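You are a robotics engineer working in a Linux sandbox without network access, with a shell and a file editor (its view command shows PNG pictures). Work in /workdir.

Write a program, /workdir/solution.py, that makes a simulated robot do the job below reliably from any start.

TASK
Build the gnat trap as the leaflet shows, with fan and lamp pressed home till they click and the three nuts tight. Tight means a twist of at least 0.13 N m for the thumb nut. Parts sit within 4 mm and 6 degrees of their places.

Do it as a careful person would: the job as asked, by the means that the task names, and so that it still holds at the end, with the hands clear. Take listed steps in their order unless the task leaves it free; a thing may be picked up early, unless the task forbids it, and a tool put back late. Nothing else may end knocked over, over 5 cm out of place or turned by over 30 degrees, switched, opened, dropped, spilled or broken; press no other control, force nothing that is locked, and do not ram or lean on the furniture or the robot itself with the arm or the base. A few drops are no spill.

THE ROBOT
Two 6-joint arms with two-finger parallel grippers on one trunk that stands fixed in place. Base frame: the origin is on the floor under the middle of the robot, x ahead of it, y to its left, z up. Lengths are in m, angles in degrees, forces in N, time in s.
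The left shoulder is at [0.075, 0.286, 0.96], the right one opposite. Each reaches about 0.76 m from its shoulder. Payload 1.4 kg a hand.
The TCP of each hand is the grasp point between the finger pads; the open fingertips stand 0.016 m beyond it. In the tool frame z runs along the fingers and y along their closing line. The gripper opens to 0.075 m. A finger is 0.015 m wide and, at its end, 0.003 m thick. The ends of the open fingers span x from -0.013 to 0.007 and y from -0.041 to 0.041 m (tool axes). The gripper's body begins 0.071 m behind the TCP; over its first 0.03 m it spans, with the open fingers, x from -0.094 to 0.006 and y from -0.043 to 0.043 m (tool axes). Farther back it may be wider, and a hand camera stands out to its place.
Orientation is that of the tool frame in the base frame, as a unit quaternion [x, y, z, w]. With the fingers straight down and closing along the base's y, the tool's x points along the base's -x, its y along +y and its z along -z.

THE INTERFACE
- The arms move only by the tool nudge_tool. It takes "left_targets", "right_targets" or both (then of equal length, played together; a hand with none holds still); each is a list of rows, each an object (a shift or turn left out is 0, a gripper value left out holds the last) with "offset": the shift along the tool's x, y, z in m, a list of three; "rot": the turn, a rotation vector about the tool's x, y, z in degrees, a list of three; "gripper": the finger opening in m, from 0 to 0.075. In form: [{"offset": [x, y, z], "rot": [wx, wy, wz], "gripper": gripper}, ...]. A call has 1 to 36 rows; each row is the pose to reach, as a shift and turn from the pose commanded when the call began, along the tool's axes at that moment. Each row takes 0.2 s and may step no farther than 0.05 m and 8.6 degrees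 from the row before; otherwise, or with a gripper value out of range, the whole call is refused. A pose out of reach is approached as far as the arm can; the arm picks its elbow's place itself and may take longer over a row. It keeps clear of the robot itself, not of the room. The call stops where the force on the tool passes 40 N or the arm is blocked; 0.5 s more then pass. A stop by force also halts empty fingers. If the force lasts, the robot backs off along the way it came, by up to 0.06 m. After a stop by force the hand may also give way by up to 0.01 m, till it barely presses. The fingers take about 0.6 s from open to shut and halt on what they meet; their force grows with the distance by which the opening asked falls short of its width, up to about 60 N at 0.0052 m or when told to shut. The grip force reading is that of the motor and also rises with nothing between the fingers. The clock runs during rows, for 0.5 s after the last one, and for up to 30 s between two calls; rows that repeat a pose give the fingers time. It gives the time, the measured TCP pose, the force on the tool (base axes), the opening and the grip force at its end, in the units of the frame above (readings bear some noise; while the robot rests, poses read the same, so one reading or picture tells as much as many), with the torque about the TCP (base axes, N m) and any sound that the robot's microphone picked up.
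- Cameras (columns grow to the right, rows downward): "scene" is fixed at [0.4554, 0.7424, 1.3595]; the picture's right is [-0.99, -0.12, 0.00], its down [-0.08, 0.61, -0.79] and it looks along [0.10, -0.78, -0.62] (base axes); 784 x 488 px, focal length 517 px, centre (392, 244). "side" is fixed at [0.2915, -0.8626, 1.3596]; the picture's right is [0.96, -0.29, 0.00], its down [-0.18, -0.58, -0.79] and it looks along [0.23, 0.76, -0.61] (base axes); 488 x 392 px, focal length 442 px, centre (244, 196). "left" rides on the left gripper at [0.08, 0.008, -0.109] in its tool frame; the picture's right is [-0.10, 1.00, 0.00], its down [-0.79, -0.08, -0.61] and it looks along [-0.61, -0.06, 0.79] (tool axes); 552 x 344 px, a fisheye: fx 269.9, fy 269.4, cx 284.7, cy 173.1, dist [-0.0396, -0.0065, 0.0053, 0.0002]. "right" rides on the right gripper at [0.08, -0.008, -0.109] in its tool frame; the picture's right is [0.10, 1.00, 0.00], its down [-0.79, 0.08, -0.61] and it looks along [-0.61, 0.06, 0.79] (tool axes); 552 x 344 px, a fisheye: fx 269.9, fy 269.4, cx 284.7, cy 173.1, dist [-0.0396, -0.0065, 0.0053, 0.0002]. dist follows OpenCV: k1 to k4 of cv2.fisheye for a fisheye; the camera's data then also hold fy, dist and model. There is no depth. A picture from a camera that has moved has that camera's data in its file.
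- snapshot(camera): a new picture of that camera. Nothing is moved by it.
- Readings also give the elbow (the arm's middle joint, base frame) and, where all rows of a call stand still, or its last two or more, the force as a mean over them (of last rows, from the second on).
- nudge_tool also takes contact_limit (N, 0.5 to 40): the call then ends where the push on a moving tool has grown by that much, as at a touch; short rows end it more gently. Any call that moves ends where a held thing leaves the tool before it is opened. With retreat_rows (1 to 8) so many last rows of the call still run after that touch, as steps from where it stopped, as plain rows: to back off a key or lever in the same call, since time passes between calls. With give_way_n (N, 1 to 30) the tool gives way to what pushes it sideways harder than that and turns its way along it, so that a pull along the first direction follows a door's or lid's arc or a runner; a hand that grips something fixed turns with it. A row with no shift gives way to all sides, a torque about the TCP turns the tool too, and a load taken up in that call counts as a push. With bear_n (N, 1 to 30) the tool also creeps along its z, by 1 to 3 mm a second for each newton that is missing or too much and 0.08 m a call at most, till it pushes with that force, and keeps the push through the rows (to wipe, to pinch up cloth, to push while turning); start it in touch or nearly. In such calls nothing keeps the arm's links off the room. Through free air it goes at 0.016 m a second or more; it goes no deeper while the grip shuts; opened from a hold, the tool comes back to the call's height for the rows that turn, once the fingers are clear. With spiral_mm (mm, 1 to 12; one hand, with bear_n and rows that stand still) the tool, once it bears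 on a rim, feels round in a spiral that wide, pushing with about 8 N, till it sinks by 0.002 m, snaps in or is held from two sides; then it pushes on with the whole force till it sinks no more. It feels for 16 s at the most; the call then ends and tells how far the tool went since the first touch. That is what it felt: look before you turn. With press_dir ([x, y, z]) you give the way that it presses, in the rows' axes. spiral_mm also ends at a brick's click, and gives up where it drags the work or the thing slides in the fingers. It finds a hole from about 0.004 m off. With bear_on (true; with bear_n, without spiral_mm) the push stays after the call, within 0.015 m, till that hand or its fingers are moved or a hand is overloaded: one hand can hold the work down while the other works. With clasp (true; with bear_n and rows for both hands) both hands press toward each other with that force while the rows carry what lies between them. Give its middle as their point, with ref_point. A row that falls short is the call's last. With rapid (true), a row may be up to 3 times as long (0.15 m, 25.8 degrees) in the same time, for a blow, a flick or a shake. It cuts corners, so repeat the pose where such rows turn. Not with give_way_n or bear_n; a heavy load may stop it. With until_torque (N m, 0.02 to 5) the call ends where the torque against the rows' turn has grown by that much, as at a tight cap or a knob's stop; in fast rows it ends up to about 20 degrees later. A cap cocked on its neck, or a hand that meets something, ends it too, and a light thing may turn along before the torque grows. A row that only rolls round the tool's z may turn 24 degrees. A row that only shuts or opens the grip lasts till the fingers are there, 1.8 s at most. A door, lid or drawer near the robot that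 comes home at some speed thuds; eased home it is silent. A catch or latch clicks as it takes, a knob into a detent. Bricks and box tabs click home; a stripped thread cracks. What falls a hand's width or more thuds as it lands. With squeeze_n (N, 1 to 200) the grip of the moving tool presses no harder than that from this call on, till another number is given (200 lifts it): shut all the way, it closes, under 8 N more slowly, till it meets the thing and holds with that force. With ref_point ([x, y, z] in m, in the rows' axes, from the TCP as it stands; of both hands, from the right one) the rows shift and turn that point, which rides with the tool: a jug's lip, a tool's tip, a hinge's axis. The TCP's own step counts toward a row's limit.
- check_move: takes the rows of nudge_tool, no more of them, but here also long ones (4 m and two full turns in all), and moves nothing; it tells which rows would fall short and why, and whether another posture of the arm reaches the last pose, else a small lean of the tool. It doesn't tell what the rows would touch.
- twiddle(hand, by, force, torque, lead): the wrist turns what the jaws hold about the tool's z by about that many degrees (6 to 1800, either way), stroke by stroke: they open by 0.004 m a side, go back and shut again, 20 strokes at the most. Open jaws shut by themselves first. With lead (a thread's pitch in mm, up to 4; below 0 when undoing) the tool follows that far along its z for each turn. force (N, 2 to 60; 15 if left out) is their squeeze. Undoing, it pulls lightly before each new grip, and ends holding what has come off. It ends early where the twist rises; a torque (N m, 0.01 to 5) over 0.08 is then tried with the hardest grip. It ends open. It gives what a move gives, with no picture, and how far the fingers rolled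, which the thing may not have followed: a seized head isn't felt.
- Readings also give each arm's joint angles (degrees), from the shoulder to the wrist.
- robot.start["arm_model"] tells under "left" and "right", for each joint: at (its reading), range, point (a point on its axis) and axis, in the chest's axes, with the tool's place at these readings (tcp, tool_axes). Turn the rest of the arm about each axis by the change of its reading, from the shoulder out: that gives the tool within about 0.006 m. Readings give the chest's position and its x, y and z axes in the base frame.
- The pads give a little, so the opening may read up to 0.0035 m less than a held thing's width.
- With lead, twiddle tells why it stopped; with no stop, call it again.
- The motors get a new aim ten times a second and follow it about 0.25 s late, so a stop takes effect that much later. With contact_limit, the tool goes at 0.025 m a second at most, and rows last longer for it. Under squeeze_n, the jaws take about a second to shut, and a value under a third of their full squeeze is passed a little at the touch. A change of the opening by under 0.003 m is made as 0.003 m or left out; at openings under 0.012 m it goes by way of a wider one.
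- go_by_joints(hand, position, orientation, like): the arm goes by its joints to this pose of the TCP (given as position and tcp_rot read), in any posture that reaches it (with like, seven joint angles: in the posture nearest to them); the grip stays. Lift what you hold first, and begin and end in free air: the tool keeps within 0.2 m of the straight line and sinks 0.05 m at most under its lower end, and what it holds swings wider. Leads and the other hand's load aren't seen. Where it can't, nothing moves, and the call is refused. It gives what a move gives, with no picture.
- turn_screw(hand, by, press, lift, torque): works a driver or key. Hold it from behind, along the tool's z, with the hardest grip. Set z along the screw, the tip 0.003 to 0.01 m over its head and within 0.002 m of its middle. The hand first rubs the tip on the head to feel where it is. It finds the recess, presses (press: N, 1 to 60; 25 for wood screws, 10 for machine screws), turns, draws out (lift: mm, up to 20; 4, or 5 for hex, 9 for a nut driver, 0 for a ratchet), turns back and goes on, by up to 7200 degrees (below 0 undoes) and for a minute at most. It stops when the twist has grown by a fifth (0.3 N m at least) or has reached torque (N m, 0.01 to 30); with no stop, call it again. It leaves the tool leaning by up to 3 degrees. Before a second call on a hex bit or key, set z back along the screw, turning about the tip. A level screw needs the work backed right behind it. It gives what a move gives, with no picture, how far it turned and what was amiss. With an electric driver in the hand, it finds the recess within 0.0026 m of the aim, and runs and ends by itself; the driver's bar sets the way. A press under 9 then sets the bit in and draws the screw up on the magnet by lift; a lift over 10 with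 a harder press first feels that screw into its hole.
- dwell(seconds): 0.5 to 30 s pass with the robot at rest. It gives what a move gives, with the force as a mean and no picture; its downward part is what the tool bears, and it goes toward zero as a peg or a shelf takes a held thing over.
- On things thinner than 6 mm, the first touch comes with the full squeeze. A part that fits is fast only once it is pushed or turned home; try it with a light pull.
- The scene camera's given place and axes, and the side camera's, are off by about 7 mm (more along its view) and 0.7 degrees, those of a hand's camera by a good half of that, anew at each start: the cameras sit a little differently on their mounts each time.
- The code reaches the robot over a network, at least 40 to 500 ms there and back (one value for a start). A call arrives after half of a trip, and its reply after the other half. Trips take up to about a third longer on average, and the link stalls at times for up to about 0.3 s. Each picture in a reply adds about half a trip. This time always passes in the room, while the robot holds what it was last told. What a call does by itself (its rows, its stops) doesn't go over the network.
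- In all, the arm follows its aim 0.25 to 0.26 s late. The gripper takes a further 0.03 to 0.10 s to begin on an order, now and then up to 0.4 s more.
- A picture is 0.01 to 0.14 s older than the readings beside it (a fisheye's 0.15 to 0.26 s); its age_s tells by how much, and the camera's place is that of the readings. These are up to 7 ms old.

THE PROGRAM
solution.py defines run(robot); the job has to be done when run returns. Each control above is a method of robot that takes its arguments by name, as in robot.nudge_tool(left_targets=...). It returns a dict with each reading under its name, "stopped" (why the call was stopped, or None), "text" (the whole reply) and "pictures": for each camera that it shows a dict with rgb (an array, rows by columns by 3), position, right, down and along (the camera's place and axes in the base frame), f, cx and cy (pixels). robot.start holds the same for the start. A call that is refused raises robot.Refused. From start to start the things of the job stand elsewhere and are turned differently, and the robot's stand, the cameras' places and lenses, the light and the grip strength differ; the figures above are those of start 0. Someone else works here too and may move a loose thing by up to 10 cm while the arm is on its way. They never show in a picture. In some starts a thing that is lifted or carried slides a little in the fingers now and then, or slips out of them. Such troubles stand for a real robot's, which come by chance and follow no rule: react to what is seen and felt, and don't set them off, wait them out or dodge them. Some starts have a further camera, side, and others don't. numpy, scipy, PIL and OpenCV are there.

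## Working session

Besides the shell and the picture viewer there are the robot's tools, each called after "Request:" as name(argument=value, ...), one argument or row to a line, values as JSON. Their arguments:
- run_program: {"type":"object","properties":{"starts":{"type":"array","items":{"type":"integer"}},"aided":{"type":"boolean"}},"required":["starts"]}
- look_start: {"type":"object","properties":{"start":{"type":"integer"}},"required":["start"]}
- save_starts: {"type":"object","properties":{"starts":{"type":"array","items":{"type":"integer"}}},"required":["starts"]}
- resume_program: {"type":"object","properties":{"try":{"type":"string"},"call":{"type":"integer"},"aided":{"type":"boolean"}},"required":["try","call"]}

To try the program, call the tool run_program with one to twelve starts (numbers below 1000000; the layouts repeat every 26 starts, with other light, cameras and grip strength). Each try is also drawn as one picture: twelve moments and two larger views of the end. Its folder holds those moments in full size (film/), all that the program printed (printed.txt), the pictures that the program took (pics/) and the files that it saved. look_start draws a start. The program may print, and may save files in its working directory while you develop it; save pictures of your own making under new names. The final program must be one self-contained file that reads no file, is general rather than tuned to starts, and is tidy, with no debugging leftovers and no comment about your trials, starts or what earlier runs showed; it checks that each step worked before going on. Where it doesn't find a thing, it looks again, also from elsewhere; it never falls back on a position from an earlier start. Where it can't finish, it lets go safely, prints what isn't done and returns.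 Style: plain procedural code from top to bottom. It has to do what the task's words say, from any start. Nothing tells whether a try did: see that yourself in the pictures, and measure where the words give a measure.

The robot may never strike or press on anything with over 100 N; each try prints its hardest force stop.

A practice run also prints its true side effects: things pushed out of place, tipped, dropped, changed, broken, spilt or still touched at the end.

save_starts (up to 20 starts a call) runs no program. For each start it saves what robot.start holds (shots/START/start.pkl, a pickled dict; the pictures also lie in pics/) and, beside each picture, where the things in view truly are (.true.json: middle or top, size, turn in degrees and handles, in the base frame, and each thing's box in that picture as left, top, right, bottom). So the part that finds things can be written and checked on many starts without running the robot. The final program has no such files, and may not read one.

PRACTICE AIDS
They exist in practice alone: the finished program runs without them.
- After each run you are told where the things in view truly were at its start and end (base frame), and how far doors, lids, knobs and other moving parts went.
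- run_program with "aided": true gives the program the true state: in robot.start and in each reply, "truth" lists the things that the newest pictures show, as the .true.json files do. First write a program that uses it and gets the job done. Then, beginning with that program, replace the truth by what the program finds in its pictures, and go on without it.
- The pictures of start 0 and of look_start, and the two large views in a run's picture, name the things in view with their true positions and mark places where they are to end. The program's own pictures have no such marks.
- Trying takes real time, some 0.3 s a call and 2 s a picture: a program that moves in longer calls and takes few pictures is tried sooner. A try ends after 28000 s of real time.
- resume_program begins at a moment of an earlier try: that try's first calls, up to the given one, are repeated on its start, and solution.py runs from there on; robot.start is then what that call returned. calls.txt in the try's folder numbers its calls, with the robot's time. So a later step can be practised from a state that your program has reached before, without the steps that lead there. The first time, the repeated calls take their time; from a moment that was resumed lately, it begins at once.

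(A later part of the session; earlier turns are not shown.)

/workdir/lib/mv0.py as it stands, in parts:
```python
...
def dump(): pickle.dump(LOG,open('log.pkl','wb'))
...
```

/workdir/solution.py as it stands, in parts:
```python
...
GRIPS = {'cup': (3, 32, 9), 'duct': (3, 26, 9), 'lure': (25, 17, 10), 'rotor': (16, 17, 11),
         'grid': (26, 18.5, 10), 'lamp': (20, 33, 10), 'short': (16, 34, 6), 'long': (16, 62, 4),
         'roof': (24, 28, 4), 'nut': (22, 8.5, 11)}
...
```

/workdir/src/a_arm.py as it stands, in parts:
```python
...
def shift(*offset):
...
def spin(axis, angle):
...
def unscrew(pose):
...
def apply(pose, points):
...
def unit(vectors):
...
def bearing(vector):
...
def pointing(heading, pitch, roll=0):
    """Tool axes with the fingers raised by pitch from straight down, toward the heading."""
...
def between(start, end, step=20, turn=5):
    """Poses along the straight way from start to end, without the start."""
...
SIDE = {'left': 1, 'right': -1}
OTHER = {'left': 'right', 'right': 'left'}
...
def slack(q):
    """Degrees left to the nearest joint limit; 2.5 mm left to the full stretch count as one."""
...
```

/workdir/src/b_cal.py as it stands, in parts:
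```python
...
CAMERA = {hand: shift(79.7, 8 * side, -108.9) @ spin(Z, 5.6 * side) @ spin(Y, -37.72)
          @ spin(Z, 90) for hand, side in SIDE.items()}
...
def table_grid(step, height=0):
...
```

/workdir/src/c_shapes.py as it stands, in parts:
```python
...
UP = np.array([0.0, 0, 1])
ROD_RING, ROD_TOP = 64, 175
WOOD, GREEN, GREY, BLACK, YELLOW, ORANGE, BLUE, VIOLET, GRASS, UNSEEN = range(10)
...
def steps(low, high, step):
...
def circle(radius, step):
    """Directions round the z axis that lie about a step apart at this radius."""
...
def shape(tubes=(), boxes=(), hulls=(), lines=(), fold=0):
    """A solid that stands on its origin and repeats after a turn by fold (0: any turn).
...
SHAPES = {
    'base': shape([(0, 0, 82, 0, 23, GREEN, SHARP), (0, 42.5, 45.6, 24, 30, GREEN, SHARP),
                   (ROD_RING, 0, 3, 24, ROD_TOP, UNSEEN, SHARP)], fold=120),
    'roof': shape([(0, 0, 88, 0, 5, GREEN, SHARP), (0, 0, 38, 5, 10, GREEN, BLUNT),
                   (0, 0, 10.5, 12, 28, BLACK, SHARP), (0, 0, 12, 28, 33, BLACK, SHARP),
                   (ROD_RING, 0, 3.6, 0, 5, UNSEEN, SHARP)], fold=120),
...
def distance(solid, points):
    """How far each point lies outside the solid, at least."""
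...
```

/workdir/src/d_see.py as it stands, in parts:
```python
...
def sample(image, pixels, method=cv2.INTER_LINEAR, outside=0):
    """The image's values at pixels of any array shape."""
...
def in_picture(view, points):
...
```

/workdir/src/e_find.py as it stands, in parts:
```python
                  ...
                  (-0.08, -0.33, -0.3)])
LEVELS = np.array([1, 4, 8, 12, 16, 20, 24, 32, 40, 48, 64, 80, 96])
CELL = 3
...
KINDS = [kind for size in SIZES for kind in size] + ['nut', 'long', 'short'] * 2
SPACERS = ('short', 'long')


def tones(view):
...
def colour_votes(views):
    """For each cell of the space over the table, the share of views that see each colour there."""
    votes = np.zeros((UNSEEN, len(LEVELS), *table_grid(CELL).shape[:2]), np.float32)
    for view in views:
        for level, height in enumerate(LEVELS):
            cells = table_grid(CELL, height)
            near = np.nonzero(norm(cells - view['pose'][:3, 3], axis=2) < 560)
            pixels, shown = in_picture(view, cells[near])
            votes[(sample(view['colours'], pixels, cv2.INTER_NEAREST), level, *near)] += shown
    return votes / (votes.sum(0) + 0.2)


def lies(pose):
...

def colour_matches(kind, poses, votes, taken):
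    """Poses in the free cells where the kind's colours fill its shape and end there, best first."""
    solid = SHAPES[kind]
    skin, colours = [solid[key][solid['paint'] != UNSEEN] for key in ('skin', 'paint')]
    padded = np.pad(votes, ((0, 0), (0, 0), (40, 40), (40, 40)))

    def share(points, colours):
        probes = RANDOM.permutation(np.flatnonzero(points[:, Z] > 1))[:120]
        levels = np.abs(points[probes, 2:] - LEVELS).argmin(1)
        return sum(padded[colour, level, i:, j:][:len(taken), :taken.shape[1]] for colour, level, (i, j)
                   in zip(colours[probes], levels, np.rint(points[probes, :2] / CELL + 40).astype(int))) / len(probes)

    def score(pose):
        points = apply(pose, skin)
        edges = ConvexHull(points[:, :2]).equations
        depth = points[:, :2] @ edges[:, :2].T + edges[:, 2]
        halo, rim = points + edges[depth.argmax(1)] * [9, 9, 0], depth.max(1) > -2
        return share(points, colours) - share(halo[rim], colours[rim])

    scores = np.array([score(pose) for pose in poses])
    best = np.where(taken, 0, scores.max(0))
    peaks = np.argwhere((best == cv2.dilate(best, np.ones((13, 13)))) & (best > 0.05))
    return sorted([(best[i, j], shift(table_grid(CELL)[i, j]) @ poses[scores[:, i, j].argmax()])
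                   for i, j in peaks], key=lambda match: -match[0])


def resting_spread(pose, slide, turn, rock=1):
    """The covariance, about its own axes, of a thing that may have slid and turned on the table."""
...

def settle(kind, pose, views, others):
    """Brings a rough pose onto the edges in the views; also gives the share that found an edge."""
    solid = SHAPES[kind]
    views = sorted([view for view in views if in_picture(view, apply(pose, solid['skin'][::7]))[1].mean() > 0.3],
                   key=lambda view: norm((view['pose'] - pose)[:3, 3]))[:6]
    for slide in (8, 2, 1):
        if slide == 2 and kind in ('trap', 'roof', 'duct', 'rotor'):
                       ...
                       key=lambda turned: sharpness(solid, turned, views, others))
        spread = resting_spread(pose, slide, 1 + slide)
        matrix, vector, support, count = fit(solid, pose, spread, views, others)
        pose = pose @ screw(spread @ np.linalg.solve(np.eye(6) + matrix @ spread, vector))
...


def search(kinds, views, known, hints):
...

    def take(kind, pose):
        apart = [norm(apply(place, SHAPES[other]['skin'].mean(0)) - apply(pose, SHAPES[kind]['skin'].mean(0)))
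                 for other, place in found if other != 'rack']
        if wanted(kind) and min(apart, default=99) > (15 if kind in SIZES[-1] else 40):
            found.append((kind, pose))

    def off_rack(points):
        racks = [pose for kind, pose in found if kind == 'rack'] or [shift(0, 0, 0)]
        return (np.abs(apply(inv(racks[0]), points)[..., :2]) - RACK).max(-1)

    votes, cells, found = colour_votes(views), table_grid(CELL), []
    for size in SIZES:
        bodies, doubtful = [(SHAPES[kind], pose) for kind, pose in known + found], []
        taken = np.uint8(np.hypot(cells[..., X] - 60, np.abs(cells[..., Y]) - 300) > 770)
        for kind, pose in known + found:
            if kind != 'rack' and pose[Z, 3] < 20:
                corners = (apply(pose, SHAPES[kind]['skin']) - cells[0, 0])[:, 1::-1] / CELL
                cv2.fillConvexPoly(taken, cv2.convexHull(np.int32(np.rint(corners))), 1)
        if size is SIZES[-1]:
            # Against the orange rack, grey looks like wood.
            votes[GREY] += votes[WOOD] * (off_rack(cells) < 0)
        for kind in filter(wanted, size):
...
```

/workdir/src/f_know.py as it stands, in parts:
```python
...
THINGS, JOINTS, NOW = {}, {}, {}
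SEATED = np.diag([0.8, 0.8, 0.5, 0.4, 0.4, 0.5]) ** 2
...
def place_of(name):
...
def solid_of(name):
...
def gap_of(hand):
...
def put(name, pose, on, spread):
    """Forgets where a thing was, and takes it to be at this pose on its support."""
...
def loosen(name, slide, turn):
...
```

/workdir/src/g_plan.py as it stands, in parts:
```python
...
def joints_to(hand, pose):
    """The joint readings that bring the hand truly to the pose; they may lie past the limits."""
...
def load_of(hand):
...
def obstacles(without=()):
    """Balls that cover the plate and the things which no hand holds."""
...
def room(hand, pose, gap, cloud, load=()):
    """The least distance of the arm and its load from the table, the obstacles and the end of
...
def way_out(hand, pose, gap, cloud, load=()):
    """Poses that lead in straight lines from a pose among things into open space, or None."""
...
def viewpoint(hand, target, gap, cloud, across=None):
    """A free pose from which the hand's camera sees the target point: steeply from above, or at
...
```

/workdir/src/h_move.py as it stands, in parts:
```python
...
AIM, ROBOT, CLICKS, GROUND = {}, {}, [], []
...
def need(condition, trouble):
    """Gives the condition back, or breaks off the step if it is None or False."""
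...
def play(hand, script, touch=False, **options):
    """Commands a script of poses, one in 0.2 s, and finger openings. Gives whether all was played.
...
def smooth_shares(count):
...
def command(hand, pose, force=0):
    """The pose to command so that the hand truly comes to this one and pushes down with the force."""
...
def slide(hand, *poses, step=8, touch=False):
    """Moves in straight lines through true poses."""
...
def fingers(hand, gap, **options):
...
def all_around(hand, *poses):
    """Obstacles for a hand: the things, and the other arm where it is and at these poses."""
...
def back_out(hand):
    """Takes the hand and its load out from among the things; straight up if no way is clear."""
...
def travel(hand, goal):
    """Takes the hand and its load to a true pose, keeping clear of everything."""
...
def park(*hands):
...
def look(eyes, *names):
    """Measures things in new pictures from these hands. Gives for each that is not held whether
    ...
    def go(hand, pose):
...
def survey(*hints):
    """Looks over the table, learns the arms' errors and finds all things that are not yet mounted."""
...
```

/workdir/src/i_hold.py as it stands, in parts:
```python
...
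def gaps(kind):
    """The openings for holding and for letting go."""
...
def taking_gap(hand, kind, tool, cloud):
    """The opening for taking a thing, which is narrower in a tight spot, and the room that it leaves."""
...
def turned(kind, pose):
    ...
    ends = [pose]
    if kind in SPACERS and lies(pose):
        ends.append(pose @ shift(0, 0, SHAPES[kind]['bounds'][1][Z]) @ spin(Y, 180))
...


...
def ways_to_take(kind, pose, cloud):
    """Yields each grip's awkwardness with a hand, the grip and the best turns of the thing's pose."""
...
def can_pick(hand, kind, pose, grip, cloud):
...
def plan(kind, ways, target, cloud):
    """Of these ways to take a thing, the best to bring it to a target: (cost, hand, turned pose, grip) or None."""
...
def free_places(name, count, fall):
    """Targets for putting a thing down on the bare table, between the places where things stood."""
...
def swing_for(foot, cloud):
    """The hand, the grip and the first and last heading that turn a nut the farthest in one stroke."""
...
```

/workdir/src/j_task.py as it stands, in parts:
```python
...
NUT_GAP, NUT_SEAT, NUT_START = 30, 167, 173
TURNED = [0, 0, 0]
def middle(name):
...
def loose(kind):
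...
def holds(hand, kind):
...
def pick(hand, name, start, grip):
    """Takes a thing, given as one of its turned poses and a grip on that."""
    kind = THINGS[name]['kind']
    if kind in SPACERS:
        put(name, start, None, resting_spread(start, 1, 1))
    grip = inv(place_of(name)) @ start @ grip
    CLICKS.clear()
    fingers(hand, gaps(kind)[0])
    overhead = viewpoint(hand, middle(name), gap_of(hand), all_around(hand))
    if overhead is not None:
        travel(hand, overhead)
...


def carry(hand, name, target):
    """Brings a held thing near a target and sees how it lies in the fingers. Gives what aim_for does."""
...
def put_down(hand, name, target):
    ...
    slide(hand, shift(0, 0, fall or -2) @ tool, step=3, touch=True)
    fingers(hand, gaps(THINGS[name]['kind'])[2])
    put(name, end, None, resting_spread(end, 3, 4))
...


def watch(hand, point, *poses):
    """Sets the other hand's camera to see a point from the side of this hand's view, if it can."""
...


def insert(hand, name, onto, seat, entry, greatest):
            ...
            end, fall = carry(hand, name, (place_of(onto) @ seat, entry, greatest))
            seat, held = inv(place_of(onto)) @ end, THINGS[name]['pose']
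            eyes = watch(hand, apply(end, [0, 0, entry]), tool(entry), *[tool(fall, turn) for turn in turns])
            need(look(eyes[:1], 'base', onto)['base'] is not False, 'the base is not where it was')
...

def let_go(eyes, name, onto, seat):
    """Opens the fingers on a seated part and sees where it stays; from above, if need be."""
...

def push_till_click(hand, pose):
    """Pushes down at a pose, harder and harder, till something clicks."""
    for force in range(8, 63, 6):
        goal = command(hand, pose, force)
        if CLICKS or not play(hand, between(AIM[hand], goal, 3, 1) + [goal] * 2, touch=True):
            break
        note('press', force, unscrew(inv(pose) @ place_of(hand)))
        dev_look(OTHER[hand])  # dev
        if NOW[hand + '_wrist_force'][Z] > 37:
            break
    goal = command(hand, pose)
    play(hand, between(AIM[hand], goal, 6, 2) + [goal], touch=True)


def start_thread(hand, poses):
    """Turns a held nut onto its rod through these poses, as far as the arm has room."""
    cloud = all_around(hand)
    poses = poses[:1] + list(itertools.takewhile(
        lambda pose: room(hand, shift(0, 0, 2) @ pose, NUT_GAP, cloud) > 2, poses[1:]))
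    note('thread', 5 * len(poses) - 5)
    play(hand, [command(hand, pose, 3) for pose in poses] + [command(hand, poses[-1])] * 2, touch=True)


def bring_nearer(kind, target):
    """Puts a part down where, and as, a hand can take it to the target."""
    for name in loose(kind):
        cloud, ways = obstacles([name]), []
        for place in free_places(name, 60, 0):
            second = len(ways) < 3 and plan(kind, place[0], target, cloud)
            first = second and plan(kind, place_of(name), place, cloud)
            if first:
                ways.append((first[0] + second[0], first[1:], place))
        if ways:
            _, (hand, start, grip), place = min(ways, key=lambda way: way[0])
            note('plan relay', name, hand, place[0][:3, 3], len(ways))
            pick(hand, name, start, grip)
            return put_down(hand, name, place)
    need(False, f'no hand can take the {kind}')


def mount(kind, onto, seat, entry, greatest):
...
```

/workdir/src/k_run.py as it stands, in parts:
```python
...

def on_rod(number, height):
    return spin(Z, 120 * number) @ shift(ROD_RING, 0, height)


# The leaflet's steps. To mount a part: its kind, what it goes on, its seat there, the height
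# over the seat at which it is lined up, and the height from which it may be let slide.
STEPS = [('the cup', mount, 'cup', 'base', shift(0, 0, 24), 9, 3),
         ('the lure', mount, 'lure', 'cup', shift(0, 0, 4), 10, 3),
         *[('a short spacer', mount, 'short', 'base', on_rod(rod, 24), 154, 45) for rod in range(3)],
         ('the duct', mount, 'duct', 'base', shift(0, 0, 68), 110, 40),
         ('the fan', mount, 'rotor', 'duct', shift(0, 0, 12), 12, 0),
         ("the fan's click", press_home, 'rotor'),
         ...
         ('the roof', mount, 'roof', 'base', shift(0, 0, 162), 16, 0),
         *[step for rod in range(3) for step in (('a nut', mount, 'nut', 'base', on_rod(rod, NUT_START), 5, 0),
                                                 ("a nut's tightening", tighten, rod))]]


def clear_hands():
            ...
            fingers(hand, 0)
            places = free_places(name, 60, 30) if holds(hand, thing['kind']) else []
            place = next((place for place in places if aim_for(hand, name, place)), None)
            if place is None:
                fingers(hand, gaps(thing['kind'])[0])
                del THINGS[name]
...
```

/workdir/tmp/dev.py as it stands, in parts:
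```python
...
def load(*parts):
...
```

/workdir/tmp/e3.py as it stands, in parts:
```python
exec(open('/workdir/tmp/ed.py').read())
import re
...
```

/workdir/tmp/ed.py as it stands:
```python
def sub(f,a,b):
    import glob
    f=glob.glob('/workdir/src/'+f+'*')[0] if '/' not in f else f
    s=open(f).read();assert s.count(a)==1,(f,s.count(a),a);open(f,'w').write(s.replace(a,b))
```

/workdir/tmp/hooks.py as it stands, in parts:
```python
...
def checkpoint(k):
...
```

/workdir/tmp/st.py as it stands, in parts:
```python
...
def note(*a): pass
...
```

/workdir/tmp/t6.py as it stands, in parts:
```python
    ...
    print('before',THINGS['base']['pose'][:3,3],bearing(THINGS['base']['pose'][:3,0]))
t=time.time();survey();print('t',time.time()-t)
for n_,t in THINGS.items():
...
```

```bash
cd /workdir; cat > tmp/e.py <<'E'
exec(open('/workdir/tmp/ed.py').read())
sub('e_',"SPACERS = ('short', 'long')\n","SPACERS = ('short', 'long')\nREVERSIBLE = (*SPACERS, 'nut')\n")
sub('i_',"    if kind in SPACERS and lies(pose):","    if kind in REVERSIBLE and lies(pose):")
sub('j_',"    if kind in SPACERS:\n","    if kind in REVERSIBLE:\n")
sub('j_',"    fingers(hand, gaps(kind)[0])\n","    fingers(hand, taking_gap(hand, kind, place_of(name) @ grip, obstacles())[0])\n")
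s=open('/workdir/src/j_task.py').read()
s=s.replace("gaps(THINGS[name]['kind'])[2]","gaps(THINGS[name]['kind'])[1]")
a=s.index('def watch');b=s.index('def let_go')
s=s[:a]+'''def watch(hand, point, first_view, *poses):
    """Sets the other hand's camera to see a point from the side of a first view, clear of these
    poses of the hand. Gives the hands that look on."""
    other = OTHER[hand]
    sight = unit((point - (first_view @ CAMERA[hand])[:3, 3]) * [1, 1, 0])
    post = viewpoint(other, point, 75, all_around(other, *poses), sight)
    if post is None:
        park(other)
        return [hand]
    fingers(other, 75)
    travel(other, post)
    return [other, hand]


def insert(hand, name, onto, seat, entry, greatest):
    """Lines a held part up over its seat with both cameras, lowers it and lets it go. Where it meets
    the rim, it is lifted and tried again: a little to the side, or watched from elsewhere."""
    def tool(height, turn=0):
        return aside @ place_of(onto) @ shift(0, 0, height) @ seat @ spin(Z, turn) @ inv(THINGS[name]['pose'])

    def off(height):
        return unscrew(inv(tool(height) @ THINGS[name]['pose']) @ place_of(name))

    def has_room():
        cloud = all_around(hand)
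        return all(room(hand, tool(height), gap, cloud) > -1.5
                   for height in steps(fall, entry + 4, 12) for gap in gaps(kind))

    def watch_from_side(first_view):
        return watch(hand, apply(place_of(onto) @ seat, [0, 0, entry]), first_view,
                     tool(entry), *[tool(fall, turn) for turn in turns])

    def see():
        need(holds(hand, kind), 'a part slipped out of the fingers')
        need(look(eyes, 'base', onto, name)['base'], 'the base is not where it was')

    def sinks(height):
        slide(hand, tool(height or -2.5), step=3 if height > entry - 20 else 6, touch=True)
        above, push = off(height)[Z], NOW[hand + '_wrist_force'][Z]
        note('down', height, off(height)[:3], push)
        return above + push < 8.7 if height > entry - 20 else 0.4 * above + push < 12

    kind, eyes = THINGS[name]['kind'], []
    turns = range(0, -61, -5) if kind == 'nut' else [0]
    for attempt in range(16):
        aside = shift(spin(Z, 69 * attempt)[:3, X] * (attempt % 2) * 0.55 * math.sqrt(max(0, attempt - 1)))
        loosen('base', 1, 0.5)
        if not (eyes and has_room()):
            park(OTHER[hand])
            end, fall = carry(hand, name, (place_of(onto) @ seat, entry, greatest))
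            seat = inv(place_of(onto)) @ end
            eyes = watch_from_side(tool(entry))
            need(look(eyes[:1], 'base', onto)['base'] is not False, 'the base is not where it was')
            way = need(way_out(hand, tool(entry + 4), gap_of(hand), obstacles(), load_of(hand)), 'no way to the seat')
            travel(hand, between(way[0], way[:2][-1], 14)[0])
        elif attempt % 4 == 2:
            see()
            eyes = watch_from_side(place_of(eyes[0]))
        for _ in range(5):
            see()
            if not has_room():
                break
            miss = off(entry)
            note('miss', miss)
            slide(hand, tool(entry))
            if norm(miss[:2]) < 2 and abs(miss[Z]) < 3.5 and norm(miss[3:]) < 4:
                break
        if has_room():
            if all(map(sinks, [entry - depth for depth in (12, 25, 60, 100) if entry - depth > fall + 3] + [fall])):
                break
            slide(hand, tool(entry + 1), step=5)
    else:
        need(False, f'the {kind} does not go in')
    if kind in ('rotor', 'lamp'):
        push_till_click(hand, tool(0))
    if kind == 'nut':
        start_thread(hand, [tool(-2.5, turn) for turn in turns])
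    let_go(eyes, name, onto, seat)


'''+s[b:]
a=s.index('def push_till_click')
s=s[:a]+'''def push_till_click(hand, pose):
    """Pushes down at a pose, harder and harder, till something clicks or the wrist would give way."""
    for force in range(8, 63, 6):
        goal = command(hand, pose, force)
        if CLICKS or norm(unscrew(inv(command(hand, pose)) @ goal)[3:]) > 26:
            break
        played = play(hand, between(AIM[hand], goal, 3, 1) + [goal] * 2, touch=True)
        note('press', force, unscrew(inv(pose) @ place_of(hand)), norm(unscrew(inv(command(hand, pose)) @ goal)[3:]))
        if not played or NOW[hand + '_wrist_force'][Z] > 37:
            break
    goal = command(hand, pose)
    play(hand, between(AIM[hand], goal, 6, 2) + [goal], touch=True)


def start_thread(hand, poses):
    """Turns a held nut onto its rod through these poses, as far as the arm has room."""
    def free(pose):
        raised = shift(0, 0, 2) @ pose
        return room(hand, raised, NUT_GAP, cloud) > 2 and way_out(hand, raised, NUT_GAP, cloud)

    cloud = all_around(hand)
    poses = poses[:1] + list(itertools.takewhile(free, poses[1:]))
    note('thread', 5 * len(poses) - 5)
    play(hand, [command(hand, pose, 3) for pose in poses] + [command(hand, poses[-1])] * 2, touch=True)


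def set_fingertips(name, point, move=np.zeros(3)):
    """Sets shut fingertips on a point of a thing, with room for a move from there.
    Gives the hands that look on, the touching one last, and its pose; or None."""
    def tool(height, share=0):
        return shift(apply(place_of(name), point) + height * UP + share * move) @ lean

    cloud, beside, choices = obstacles(), obstacles([name]), []
    for hand, pitch, heading in itertools.product(SIDE, range(0, 61, 5), range(-120, 121, 10)):
        lean = pointing(heading, pitch) @ shift(-5.5, 0, -16)
        q = joints_to(hand, tool(0))
        if slack(q) > 4 and slack(joints_to(hand, tool(20))) > 3:
            choices.append((pitch / 20 + abs(q[4] - 90) / 15 + abs(q[5]) / 60 + max(0, 10 - slack(q)) / 3, hand, lean))
    for _, hand, lean in sorted(choices, key=lambda choice: choice[0]):
        if (min(room(hand, tool(6), 0, cloud), *[room(hand, tool(2, share), 0, beside) for share in (0.5, 1)]) > 3
                and way_out(hand, tool(8), 0, cloud)):
            break
    else:
        return None
    note('plan press', name, hand, round(math.degrees(math.acos(-lean[Z, Z]))))
    fingers(hand, 0, squeeze_n=30)
    eyes = watch(hand, apply(place_of(name), point), tool(0), tool(0), tool(40), tool(40, 1))
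    travel(hand, tool(8))
    bottom = 'base' if THINGS[name]['on'] else name
    loosen(bottom, 1, 0.5)
    need(look(eyes, bottom, name)[bottom] is not False, 'a part is not where it was')
    slide(hand, tool(5))
    slide(hand, tool(-2), step=2, touch=True)
    return eyes, tool(0)


def press_home(name):
    """Presses on a part's top till it clicks, unless it did so while it was held."""
    if not CLICKS:
        eyes, pose = need(set_fingertips(name, solid_of(name)['bounds'][1] * UP), f'no hand can press on the {name}')
        push_till_click(eyes[-1], pose)
        slide(eyes[-1], shift(0, 0, 10) @ pose, touch=True)
        loosen('base', 1, 0.5)
        look(eyes[:1], 'base', name)
        park(*eyes[::-1])
    need(bool(CLICKS), f'the {name} did not click')


def drag(name):
    """Draws a part that no hand can take 50 mm into the open, with fingertips pressed on its top."""
    def merit(way):
        clear = [cdist((skin[::4] + length * way)[:, :2], cloud[:, :2]).min() for length in (0, 10, 25, 50)]
        astray = norm((centre + 50 * way)[:2] - [450, np.clip(centre[Y], -300, 300)])
        return 10 * min(0, min(clear) - min(clear[0], 4)) + min(clear[-1], 25) - 0.4 * astray

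    skin, centre, cloud = apply(place_of(name), solid_of(name)['skin']), middle(name), obstacles([name])
    for way, lead in itertools.product(sorted(circle(2, 1), key=merit)[:-4:-1], (0, 1)):
        spot = centre + lead * way * (((skin - centre) @ way).max() - 6)
        top = np.argmax(skin[:, Z] - 1.5 * norm((skin - spot)[:, :2], axis=1))
        touch = set_fingertips(name, solid_of(name)['skin'][top], 50 * way)
        if touch:
            break
    eyes, pose = need(touch, f"no hand can reach the {THINGS[name]['kind']}")
    lengths = [0, 0, *50 * smooth_shares(16), 50]
    play(eyes[-1], [command(eyes[-1], shift(length * way) @ pose, 5) for length in lengths], touch=True)
    slide(eyes[-1], shift(50 * way + 12 * UP) @ pose, step=3, touch=True)
    THINGS[name]['pose'] = shift(50 * way) @ place_of(name)
    loosen(name, 6, 7)
    back_out(eyes[-1])
    look(eyes[::-1], name)
    park(*eyes[::-1])


def bring_nearer(kind, target):
    """Puts a part down where, and as, a hand can take it to the target; failing that, drags one."""
    for name in loose(kind):
        cloud, relays = obstacles([name]), []
        ways = [(awkward, hand, grip, turns[:1]) for awkward, hand, grip, turns
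                in ways_to_take(kind, place_of(name), cloud) if can_pick(hand, kind, turns[0][1], grip, cloud)]
        for place in free_places(name, 60, 0):
            first = len(relays) < 3 and plan(kind, ways, place, cloud)
            second = first and plan(kind, ways_to_take(kind, place[0], cloud), target, cloud)
            if second:
                relays.append((first[0] + second[0], first[1:], place))
        if relays:
            _, (hand, start, grip), place = min(relays, key=lambda relay: relay[0])
            note('plan relay', name, hand, place[0][:3, 3], len(relays))
            pick(hand, name, start, grip)
            return put_down(hand, name, place)
    drag(loose(kind)[0])


def seated(kind, onto, seat):
    """Whether a loose part of this kind was last seen at this seat; from then on it counts as mounted."""
    for name in loose(kind):
        off = inv(place_of(onto) @ seat) @ place_of(name)
        if norm(off[:3, 3]) < 4 and norm(off[:3, Z] - UP) * np.clip(SHAPES[kind]['bounds'][1][X], 15, 50) < 3:
            put(name, seat @ spin(Z, bearing(off[:3, X])), onto, SEATED)
            return True
    return False


def mount(kind, onto, seat, entry, greatest):
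    """Brings a part of this kind to its seat, till it is seen to sit there."""
    for _ in range(6):
        if seated(kind, onto, seat):
            return
        need(bool(loose(kind)), f'no {kind} is in sight')
        target, plans = (place_of(onto) @ seat, entry, greatest), []
        for name in loose(kind):
            cloud = obstacles([name])
            found = plan(kind, ways_to_take(kind, place_of(name), cloud), target, cloud)
            plans += [(*found, name)] if found else []
        if plans:
            cost, hand, start, grip, name = min(plans, key=lambda found: found[0])
            note('plan', name, hand, round(math.degrees(math.acos(-grip[Z, Z]))), round(cost, 1))
            pick(hand, name, start, grip)
            insert(hand, name, onto, seat, entry, greatest)
        else:
            bring_nearer(kind, target)
    need(False, f'the {kind} does not stay at its seat')


def on_rod(rod, height):
    return spin(Z, 120 * rod) @ shift(ROD_RING, 0, height)


def nut_seat(rod):
    """Where the nut is on its rod, whose thread rises by 1 mm a turn."""
    return on_rod(rod, max(NUT_SEAT, NUT_START - TURNED[rod] / 360))


def nut_on(rod):
    return next((name for name, thing in THINGS.items() if thing['kind'] == 'nut' and thing['on'] == 'base'
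                 and norm((thing['pose'] - nut_seat(rod))[:3, 3]) < 20), None)


def fasten(rod):
    """Puts a nut on a rod, unless it has one, and tightens it."""
    if not (nut_on(rod) or seated('nut', 'base', nut_seat(rod))):
        TURNED[rod] = 0
        mount('nut', 'base', nut_seat(rod), 5, 0)
    checkpoint(STEPS.index(('a nut', fasten, rod)))  # dev
    tighten(nut_on(rod), rod)


def tighten(name, rod):
    """Runs a nut down in strokes. Near its seat the hand bears down on it, to keep the base still, and
    turns it step by step: till the twist has stayed well past the mark, or even so turns the base."""
    def tool(heading, height=0):
        return shift(place_of(name)[:3, 3] + height * UP) @ spin(Z, heading) @ grip

    def arc(start, end, force=0):
        shares = smooth_shares(3 + math.ceil(abs(end - start) / 15))
        return [command(hand, tool(start + (end - start) * share), force) for share in [*shares[1:], 1, 1]]

    def twist(script, squeeze=200):
        need(play(hand, script, touch=True, rapid=True, squeeze_n=squeeze), 'the hand met something')
        if not holds(hand, 'nut'):
            put(name, place_of(name), None, SEATED)
            need(False, 'the fingers missed the nut')
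        return NOW[hand + '_torque'][Z]

    def steady(reading):
        return np.mean([reading, twist([AIM[hand]] * 2), twist([AIM[hand]] * 2)])

    def base_turn():
        """How far the base has turned since the last look; a full turn if it is not found."""
        before = place_of('base')
        loosen('base', 1.5, 1.5)
        return abs(unscrew(inv(before) @ place_of('base'))[5]) if look(eyes, 'base', name)['base'] else 360

    foot = (place_of('base') @ on_rod(rod, NUT_SEAT + 3))[:3, 3]
    hand, grip, first, last = need(swing_for(shift(foot), obstacles([name])), 'no hand can turn the nut')
    note('plan turn', name, hand, round(math.degrees(math.acos(-grip[Z, Z]))), first, last)
    fingers(hand, NUT_GAP)
    eyes = watch(hand, foot, tool(last), *[tool(heading) for heading in steps(last, first, 25)])
    travel(hand, tool(first, 14))
    rise, firm = 0, 0
    for stroke in range(200):
        near = TURNED[rod] + first - last > 360 * (NUT_START - NUT_SEAT) - 60 or rise > 0.15
        if near or stroke % 4 == 0:
            turn = base_turn()
            note('nut z', THINGS[name]['pose'][Z, 3], TURNED[rod], 'turn', turn, 'base', place_of('base')[:2, 3], bearing(place_of('base')[:3, X]))
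            if firm > 0.15 and turn > 4:
                break
            need(turn < 360, 'the base is not where it was')
            slide(hand, tool(first), step=4)
        heading, idle, rise = first, 0, min(rise, 0.4)
        if near:
            idle = steady(twist([0] + [command(hand, tool(first), force) for force in (5, 10, 15, 20, 20, 20)]))
            note('idle', idle, NOW[hand + '_wrist_force'])
        while heading > last and firm < 0.42 and rise <= 0.4:
            by = min(heading - last, 15 if rise > 0.12 else 25) if near else heading - last
            rise = twist(arc(heading, heading - by, 20)) - idle if near else twist([0] + arc(first, last), 35)
            if near and rise > 0.14:
                rise = steady(rise + idle) - idle
            firm = max(0, firm + np.clip(rise - 0.17, -0.04, 0.3)) if near else 0
            heading, TURNED[rod] = heading - by, TURNED[rod] + by
            THINGS[name]['pose'][Z, 3] = nut_seat(rod)[Z, 3]
            note('twist', TURNED[rod], rise, firm, NOW[hand + '_wrist_force']) if near else 0
        release = [command(hand, tool(heading), force) for force in (12, 5, 0, 0) if near] + [NUT_GAP]
        if firm >= 0.42:
            play(hand, release, touch=True)
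            break
        play(hand, release + arc(heading, first)[:-1], rapid=True)
        need(TURNED[rod] < 4800, 'the nut does not get tight')
    back_out(hand)
    lost = base_turn() == 360
    note('tight', lost, THINGS[name]['pose'][Z, 3], TURNED[rod], 'base', place_of('base')[:2, 3], bearing(place_of('base')[:3, X]))
    park(*eyes[::-1])
    if lost:
        survey()
'''
open('/workdir/src/j_task.py','w').write(s)
sub('k_','''def on_rod(number, height):
    return spin(Z, 120 * number) @ shift(ROD_RING, 0, height)


''','')
sub('k_','''         *[step for rod in range(3) for step in (('a nut', mount, 'nut', 'base', on_rod(rod, NUT_START), 5, 0),
                                                 ("a nut's tightening", tighten, rod))]]
''','''         *[('a nut', fasten, rod) for rod in range(3)]]
''')
sub('k_','''            places = free_places(name, 60, 30) if holds(hand, thing['kind']) else []
''','''            falls = (0, 8, 30) if holds(hand, thing['kind']) else ()
            places = (place for fall in falls for place in free_places(name, 40, fall))
''')
sub('k_',"fingers(hand, gaps(thing['kind'])[0])","fingers(hand, gaps(thing['kind'])[1])")
E
python3 tmp/e.py; python3 tmp/build.py 99; python3 -c "import numpy; print(numpy.__version__)"
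```

```text
2.3.5
```

```bash
cd /workdir; cat > tmp/e.py <<'E'
exec(open('/workdir/tmp/ed.py').read())
sub('j_',"eyes = watch(hand, foot, tool(last),","eyes = watch(hand, foot, tool(first),")
sub('j_','''    def has_room():
        cloud = all_around(hand)
        return all(room(hand, tool(height), gap, cloud) > -1.5
                   for height in steps(fall, entry + 4, 12) for gap in gaps(kind))
''','''    def has_room():
        """Whether the part lies in the fingers as planned, or the way down is clear all the same."""
        cloud = all_around(hand)
        return norm(unscrew(inv(held) @ THINGS[name]['pose'])) < 6 or all(
            room(hand, tool(height), gap, cloud) > -1 for height in steps(fall, entry + 4, 12) for gap in gaps(kind))
''')
sub('j_',"            seat = inv(place_of(onto)) @ end\n","            seat, held = inv(place_of(onto)) @ end, THINGS[name]['pose']\n")
sub('e_',"LEVELS = np.array([1, 4, 8, 12, 16, 20, 24, 32, 40, 48, 64, 80, 96])","LEVELS = np.r_[1, 4:24:4, 24:200:8]")
sub('e_','''    """For each cell of the space over the table, the share of views that see each colour there."""
    votes = np.zeros((UNSEEN, len(LEVELS), *table_grid(CELL).shape[:2]), np.float32)
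    for view in views:
        for level, height in enumerate(LEVELS):
            cells = table_grid(CELL, height)
            near = np.nonzero(norm(cells - view['pose'][:3, 3], axis=2) < 560)
            pixels, shown = in_picture(view, cells[near])
            votes[(sample(view['colours'], pixels, cv2.INTER_NEAREST), level, *near)] += shown
    return votes / (votes.sum(0) + 0.2)
''','''    """For each colour and each cell of the space over the table, the percentage of views that see it there."""
    layers = []
    for height in LEVELS:
        cells = table_grid(CELL, height)
        votes = np.zeros((UNSEEN, *cells.shape[:2]))
        for view in views:
            near = np.nonzero(norm(cells - view['pose'][:3, 3], axis=2) < 560)
            pixels, shown = in_picture(view, cells[near])
            votes[(sample(view['colours'], pixels, cv2.INTER_NEAREST), *near)] += shown
        layers.append(np.uint8(100 * votes / (votes.sum(0) + 0.2)))
    return np.stack(layers, 1)
''')
sub('e_','''def colour_matches(kind, poses, votes, taken):''','''def tumbles(kind):
    """The ways in which the kind may rest on other things: for each height, a list of tilted poses."""
    solid = SHAPES[kind]
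    tilts = [spin(Z, angle) @ spin(Y, tilt) for tilt in (0, 15, 30, 50, 70, 90)
             for angle in range(0, 360, 30 if tilt > 15 else 60 if tilt else 360)]
    return [[shift(0, 0, height - apply(pose, solid['corners'])[:, Z].min()) @ pose
             @ shift(-np.mean(solid['bounds'], 0)) @ shift(0, 0, 0) for pose in tilts] for height in range(0, 170, 8)]


def colour_matches(kind, poses, votes, taken):''')
sub('e_','''    return [[shift(0, 0, height - apply(pose, solid['corners'])[:, Z].min()) @ pose
             @ shift(-np.mean(solid['bounds'], 0)) @ shift(0, 0, 0) for pose in tilts] for height in range(0, 170, 8)]
''','''    return [[shift(0, 0, height - apply(pose, solid['corners'])[:, Z].min()) @ pose for pose in tilts]
            for height in range(0, 170, 8)]
''')
sub('e_','''    tilts = [spin(Z, angle) @ spin(Y, tilt) for tilt in (0, 15, 30, 50, 70, 90)
''','''    tilts = [spin(Z, angle) @ spin(Y, tilt) @ shift(0, 0, -solid['bounds'][1][Z] / 2) for tilt in (0, 15, 30, 50, 70, 90)
''')
sub('e_','''        return sum(padded[colour, level, i:, j:][:len(taken), :taken.shape[1]] for colour, level, (i, j)
                   in zip(colours[probes], levels, np.rint(points[probes, :2] / CELL + 40).astype(int))) / len(probes)
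''','''        cells = zip(colours[probes], levels, np.rint(points[probes, :2] / CELL + 40).astype(int))
        return sum((padded[colour, level, i:, j:][:len(taken), :taken.shape[1]] for colour, level, (i, j) in cells),
                   np.uint16(0)) / np.float32(100 * len(probes))
''')
sub('e_','''def settle(kind, pose, views, others):
    """Brings a rough pose onto the edges in the views; also gives the share that found an edge."""''','''def settle(kind, pose, views, others, tumbled=False):
    """Brings a rough pose onto the edges in the views; also gives the share that found an edge."""''')
sub('e_','''        spread = resting_spread(pose, slide, 1 + slide)
        matrix''','''        spread = np.eye(6) * (1 + slide) ** 2 if tumbled else resting_spread(pose, slide, 1 + slide)
        matrix''')
sub('e_','''            take(kind, pose)
    return found
''','''            take(kind, pose)
    for kind in filter(wanted, GRIPS):
        for pose in strays(kind, votes, views, [(SHAPES[other], place) for other, place in known + found]):
            take(kind, pose)
    return found


def strays(kind, votes, views, others):
    """The poses of parts of a kind that have fallen onto other things, best first."""
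    def apart(pose):
        skin = apply(pose, SHAPES[kind]['skin'][::3])
        return np.mean(np.min([distance(solid, apply(inv(place), skin)) for solid, place in others], 0) < -2) < 0.06

    nowhere = np.zeros(votes.shape[2:], bool)
    matches = sorted([match for poses in tumbles(kind) for match in colour_matches(kind, poses, votes, nowhere)[:12]],
                     key=lambda match: -match[0])
    trials = itertools.islice(filter(apart, [pose for _, pose in matches]), 30)
    fits = sorted([settle(kind, pose, views, others, True) for pose in trials], key=lambda found: -found[1])
    note('  stray', kind, *[(round(support, 2), pose[:3, 3].round(), pose[:3, Z].round(2).tolist(), apart(pose)) for pose, support in fits[:5]])
    return [pose for pose, support in fits if support > 0.6 and apart(pose)]
''')
E
python3 tmp/e.py; python3 tmp/build.py 99; ls runs/027_start31/ | grep -E "cal|state14"; (time python3 tmp/t6.py 027_start31 $(ls runs/027_start31 | grep cal[0-9] | sed 's/cal//; s/.pkl//' | sort -n | tail -1) state14_731.pkl) 2>&1 | cut -c1-900 &
(time python3 tmp/t6.py 027_start40 1069 state15_966.pkl) 2>&1 | cut -c1-900; wait
```

```text
cal153.pkl
cal272.pkl
cal40.pkl
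cal789.pkl
cal831.pkl
cal873.pkl
cal955.pkl
calls.txt
state14_731.pkl
state14_789.pkl
state14_831.pkl
state14_873.pkl
state14_955.pkl
before [627.5 -37.1  -0.6] -48.83496587948741
  find trap 0.73 [624.4 -37.8  -0.5] 1.0
  find trap 0.71 [624.2 -38.   -0.3] 1.0
  stray nut (np.float64(0.84), array([ 470., -370.,    0.]), [-0.05, -0.12, 0.99], np.True_) (np.float64(0.8), array([ 425., -486.,   -0.]), [0.07, -0.16, 0.98], np.True_) (np.float64(0.59), array([ 426., -491.,    1.]), [-0.01, 0.19, 0.98], np.True_) (np.float64(0.57), array([833.,  13., 117.]), [-0.44, -0.29, 0.85], np.False_) (np.float64(0.53), array([757., -25., 131.]), [-0.42, -0.63, 0.65], np.True_)
survey missing ['nut']
t 56.24238181114197
leaflet [750.6 -66.9   0. ] 0 0.86 | rack [ 433.7 -238.4   -0.6] 2 1.0 | base [624.4 -37.8  -0.5] -48 1.0 | block [384.1 -29.8  -1. ] 0 1.0 | nut 4 [ 470.1 -372.6   -0.1] 0 1.0 | nut 5 [ 425.5 -488.6    0.3] 0 1.0 | 
real	0m58.023s
user	0m55.763s
sys	0m0.481s
before [560.2  39.7  -0.6] -1.0812131933691582
  find trap 0.83 [560.1  40.5  -0.4] 1.0
  find trap 0.82 [560.1  40.6  -0.3] 1.0
  stray roof (np.float64(0.69), array([ 507., -165.,   16.]), [0.19, -0.01, 0.98], np.True_) (np.float64(0.69), array([ 507., -165.,   17.]), [0.19, -0.01, 0.98], np.True_) (np.float64(0.66), array([ 507., -164.,   16.]), [0.18, -0.01, 0.98], np.True_) (np.float64(0.66), array([ 507., -165.,   16.]), [0.18, -0.01, 0.98], np.True_) (np.float64(0.65), array([ 507., -165.,   17.]), [0.18, -0.01, 0.98], np.True_)
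survey missing []
t 80.27766680717468
leaflet [739.5 113.9  -0. ] -6 0.87 | base [560.1  40.5  -0.4] -1 1.0 | rack [ 433.7 -178.6   -0.6] -5 1.0 | block [389.8  63.   -1. ] -2 1.0 | nut 4 [ 539.1 -350.1   -0.4] 0 1.0 | nut 5 [425.4 -44.3  -0.2] 0 1.0 | nut 6 [ 339.8 -271.5   -0.3] 0 1.0 | roof [ 506.9 -164.6   16.5] 23 0.98 | 
real	1m21.958s
user	1m24.496s
sys	0m0.552s
```

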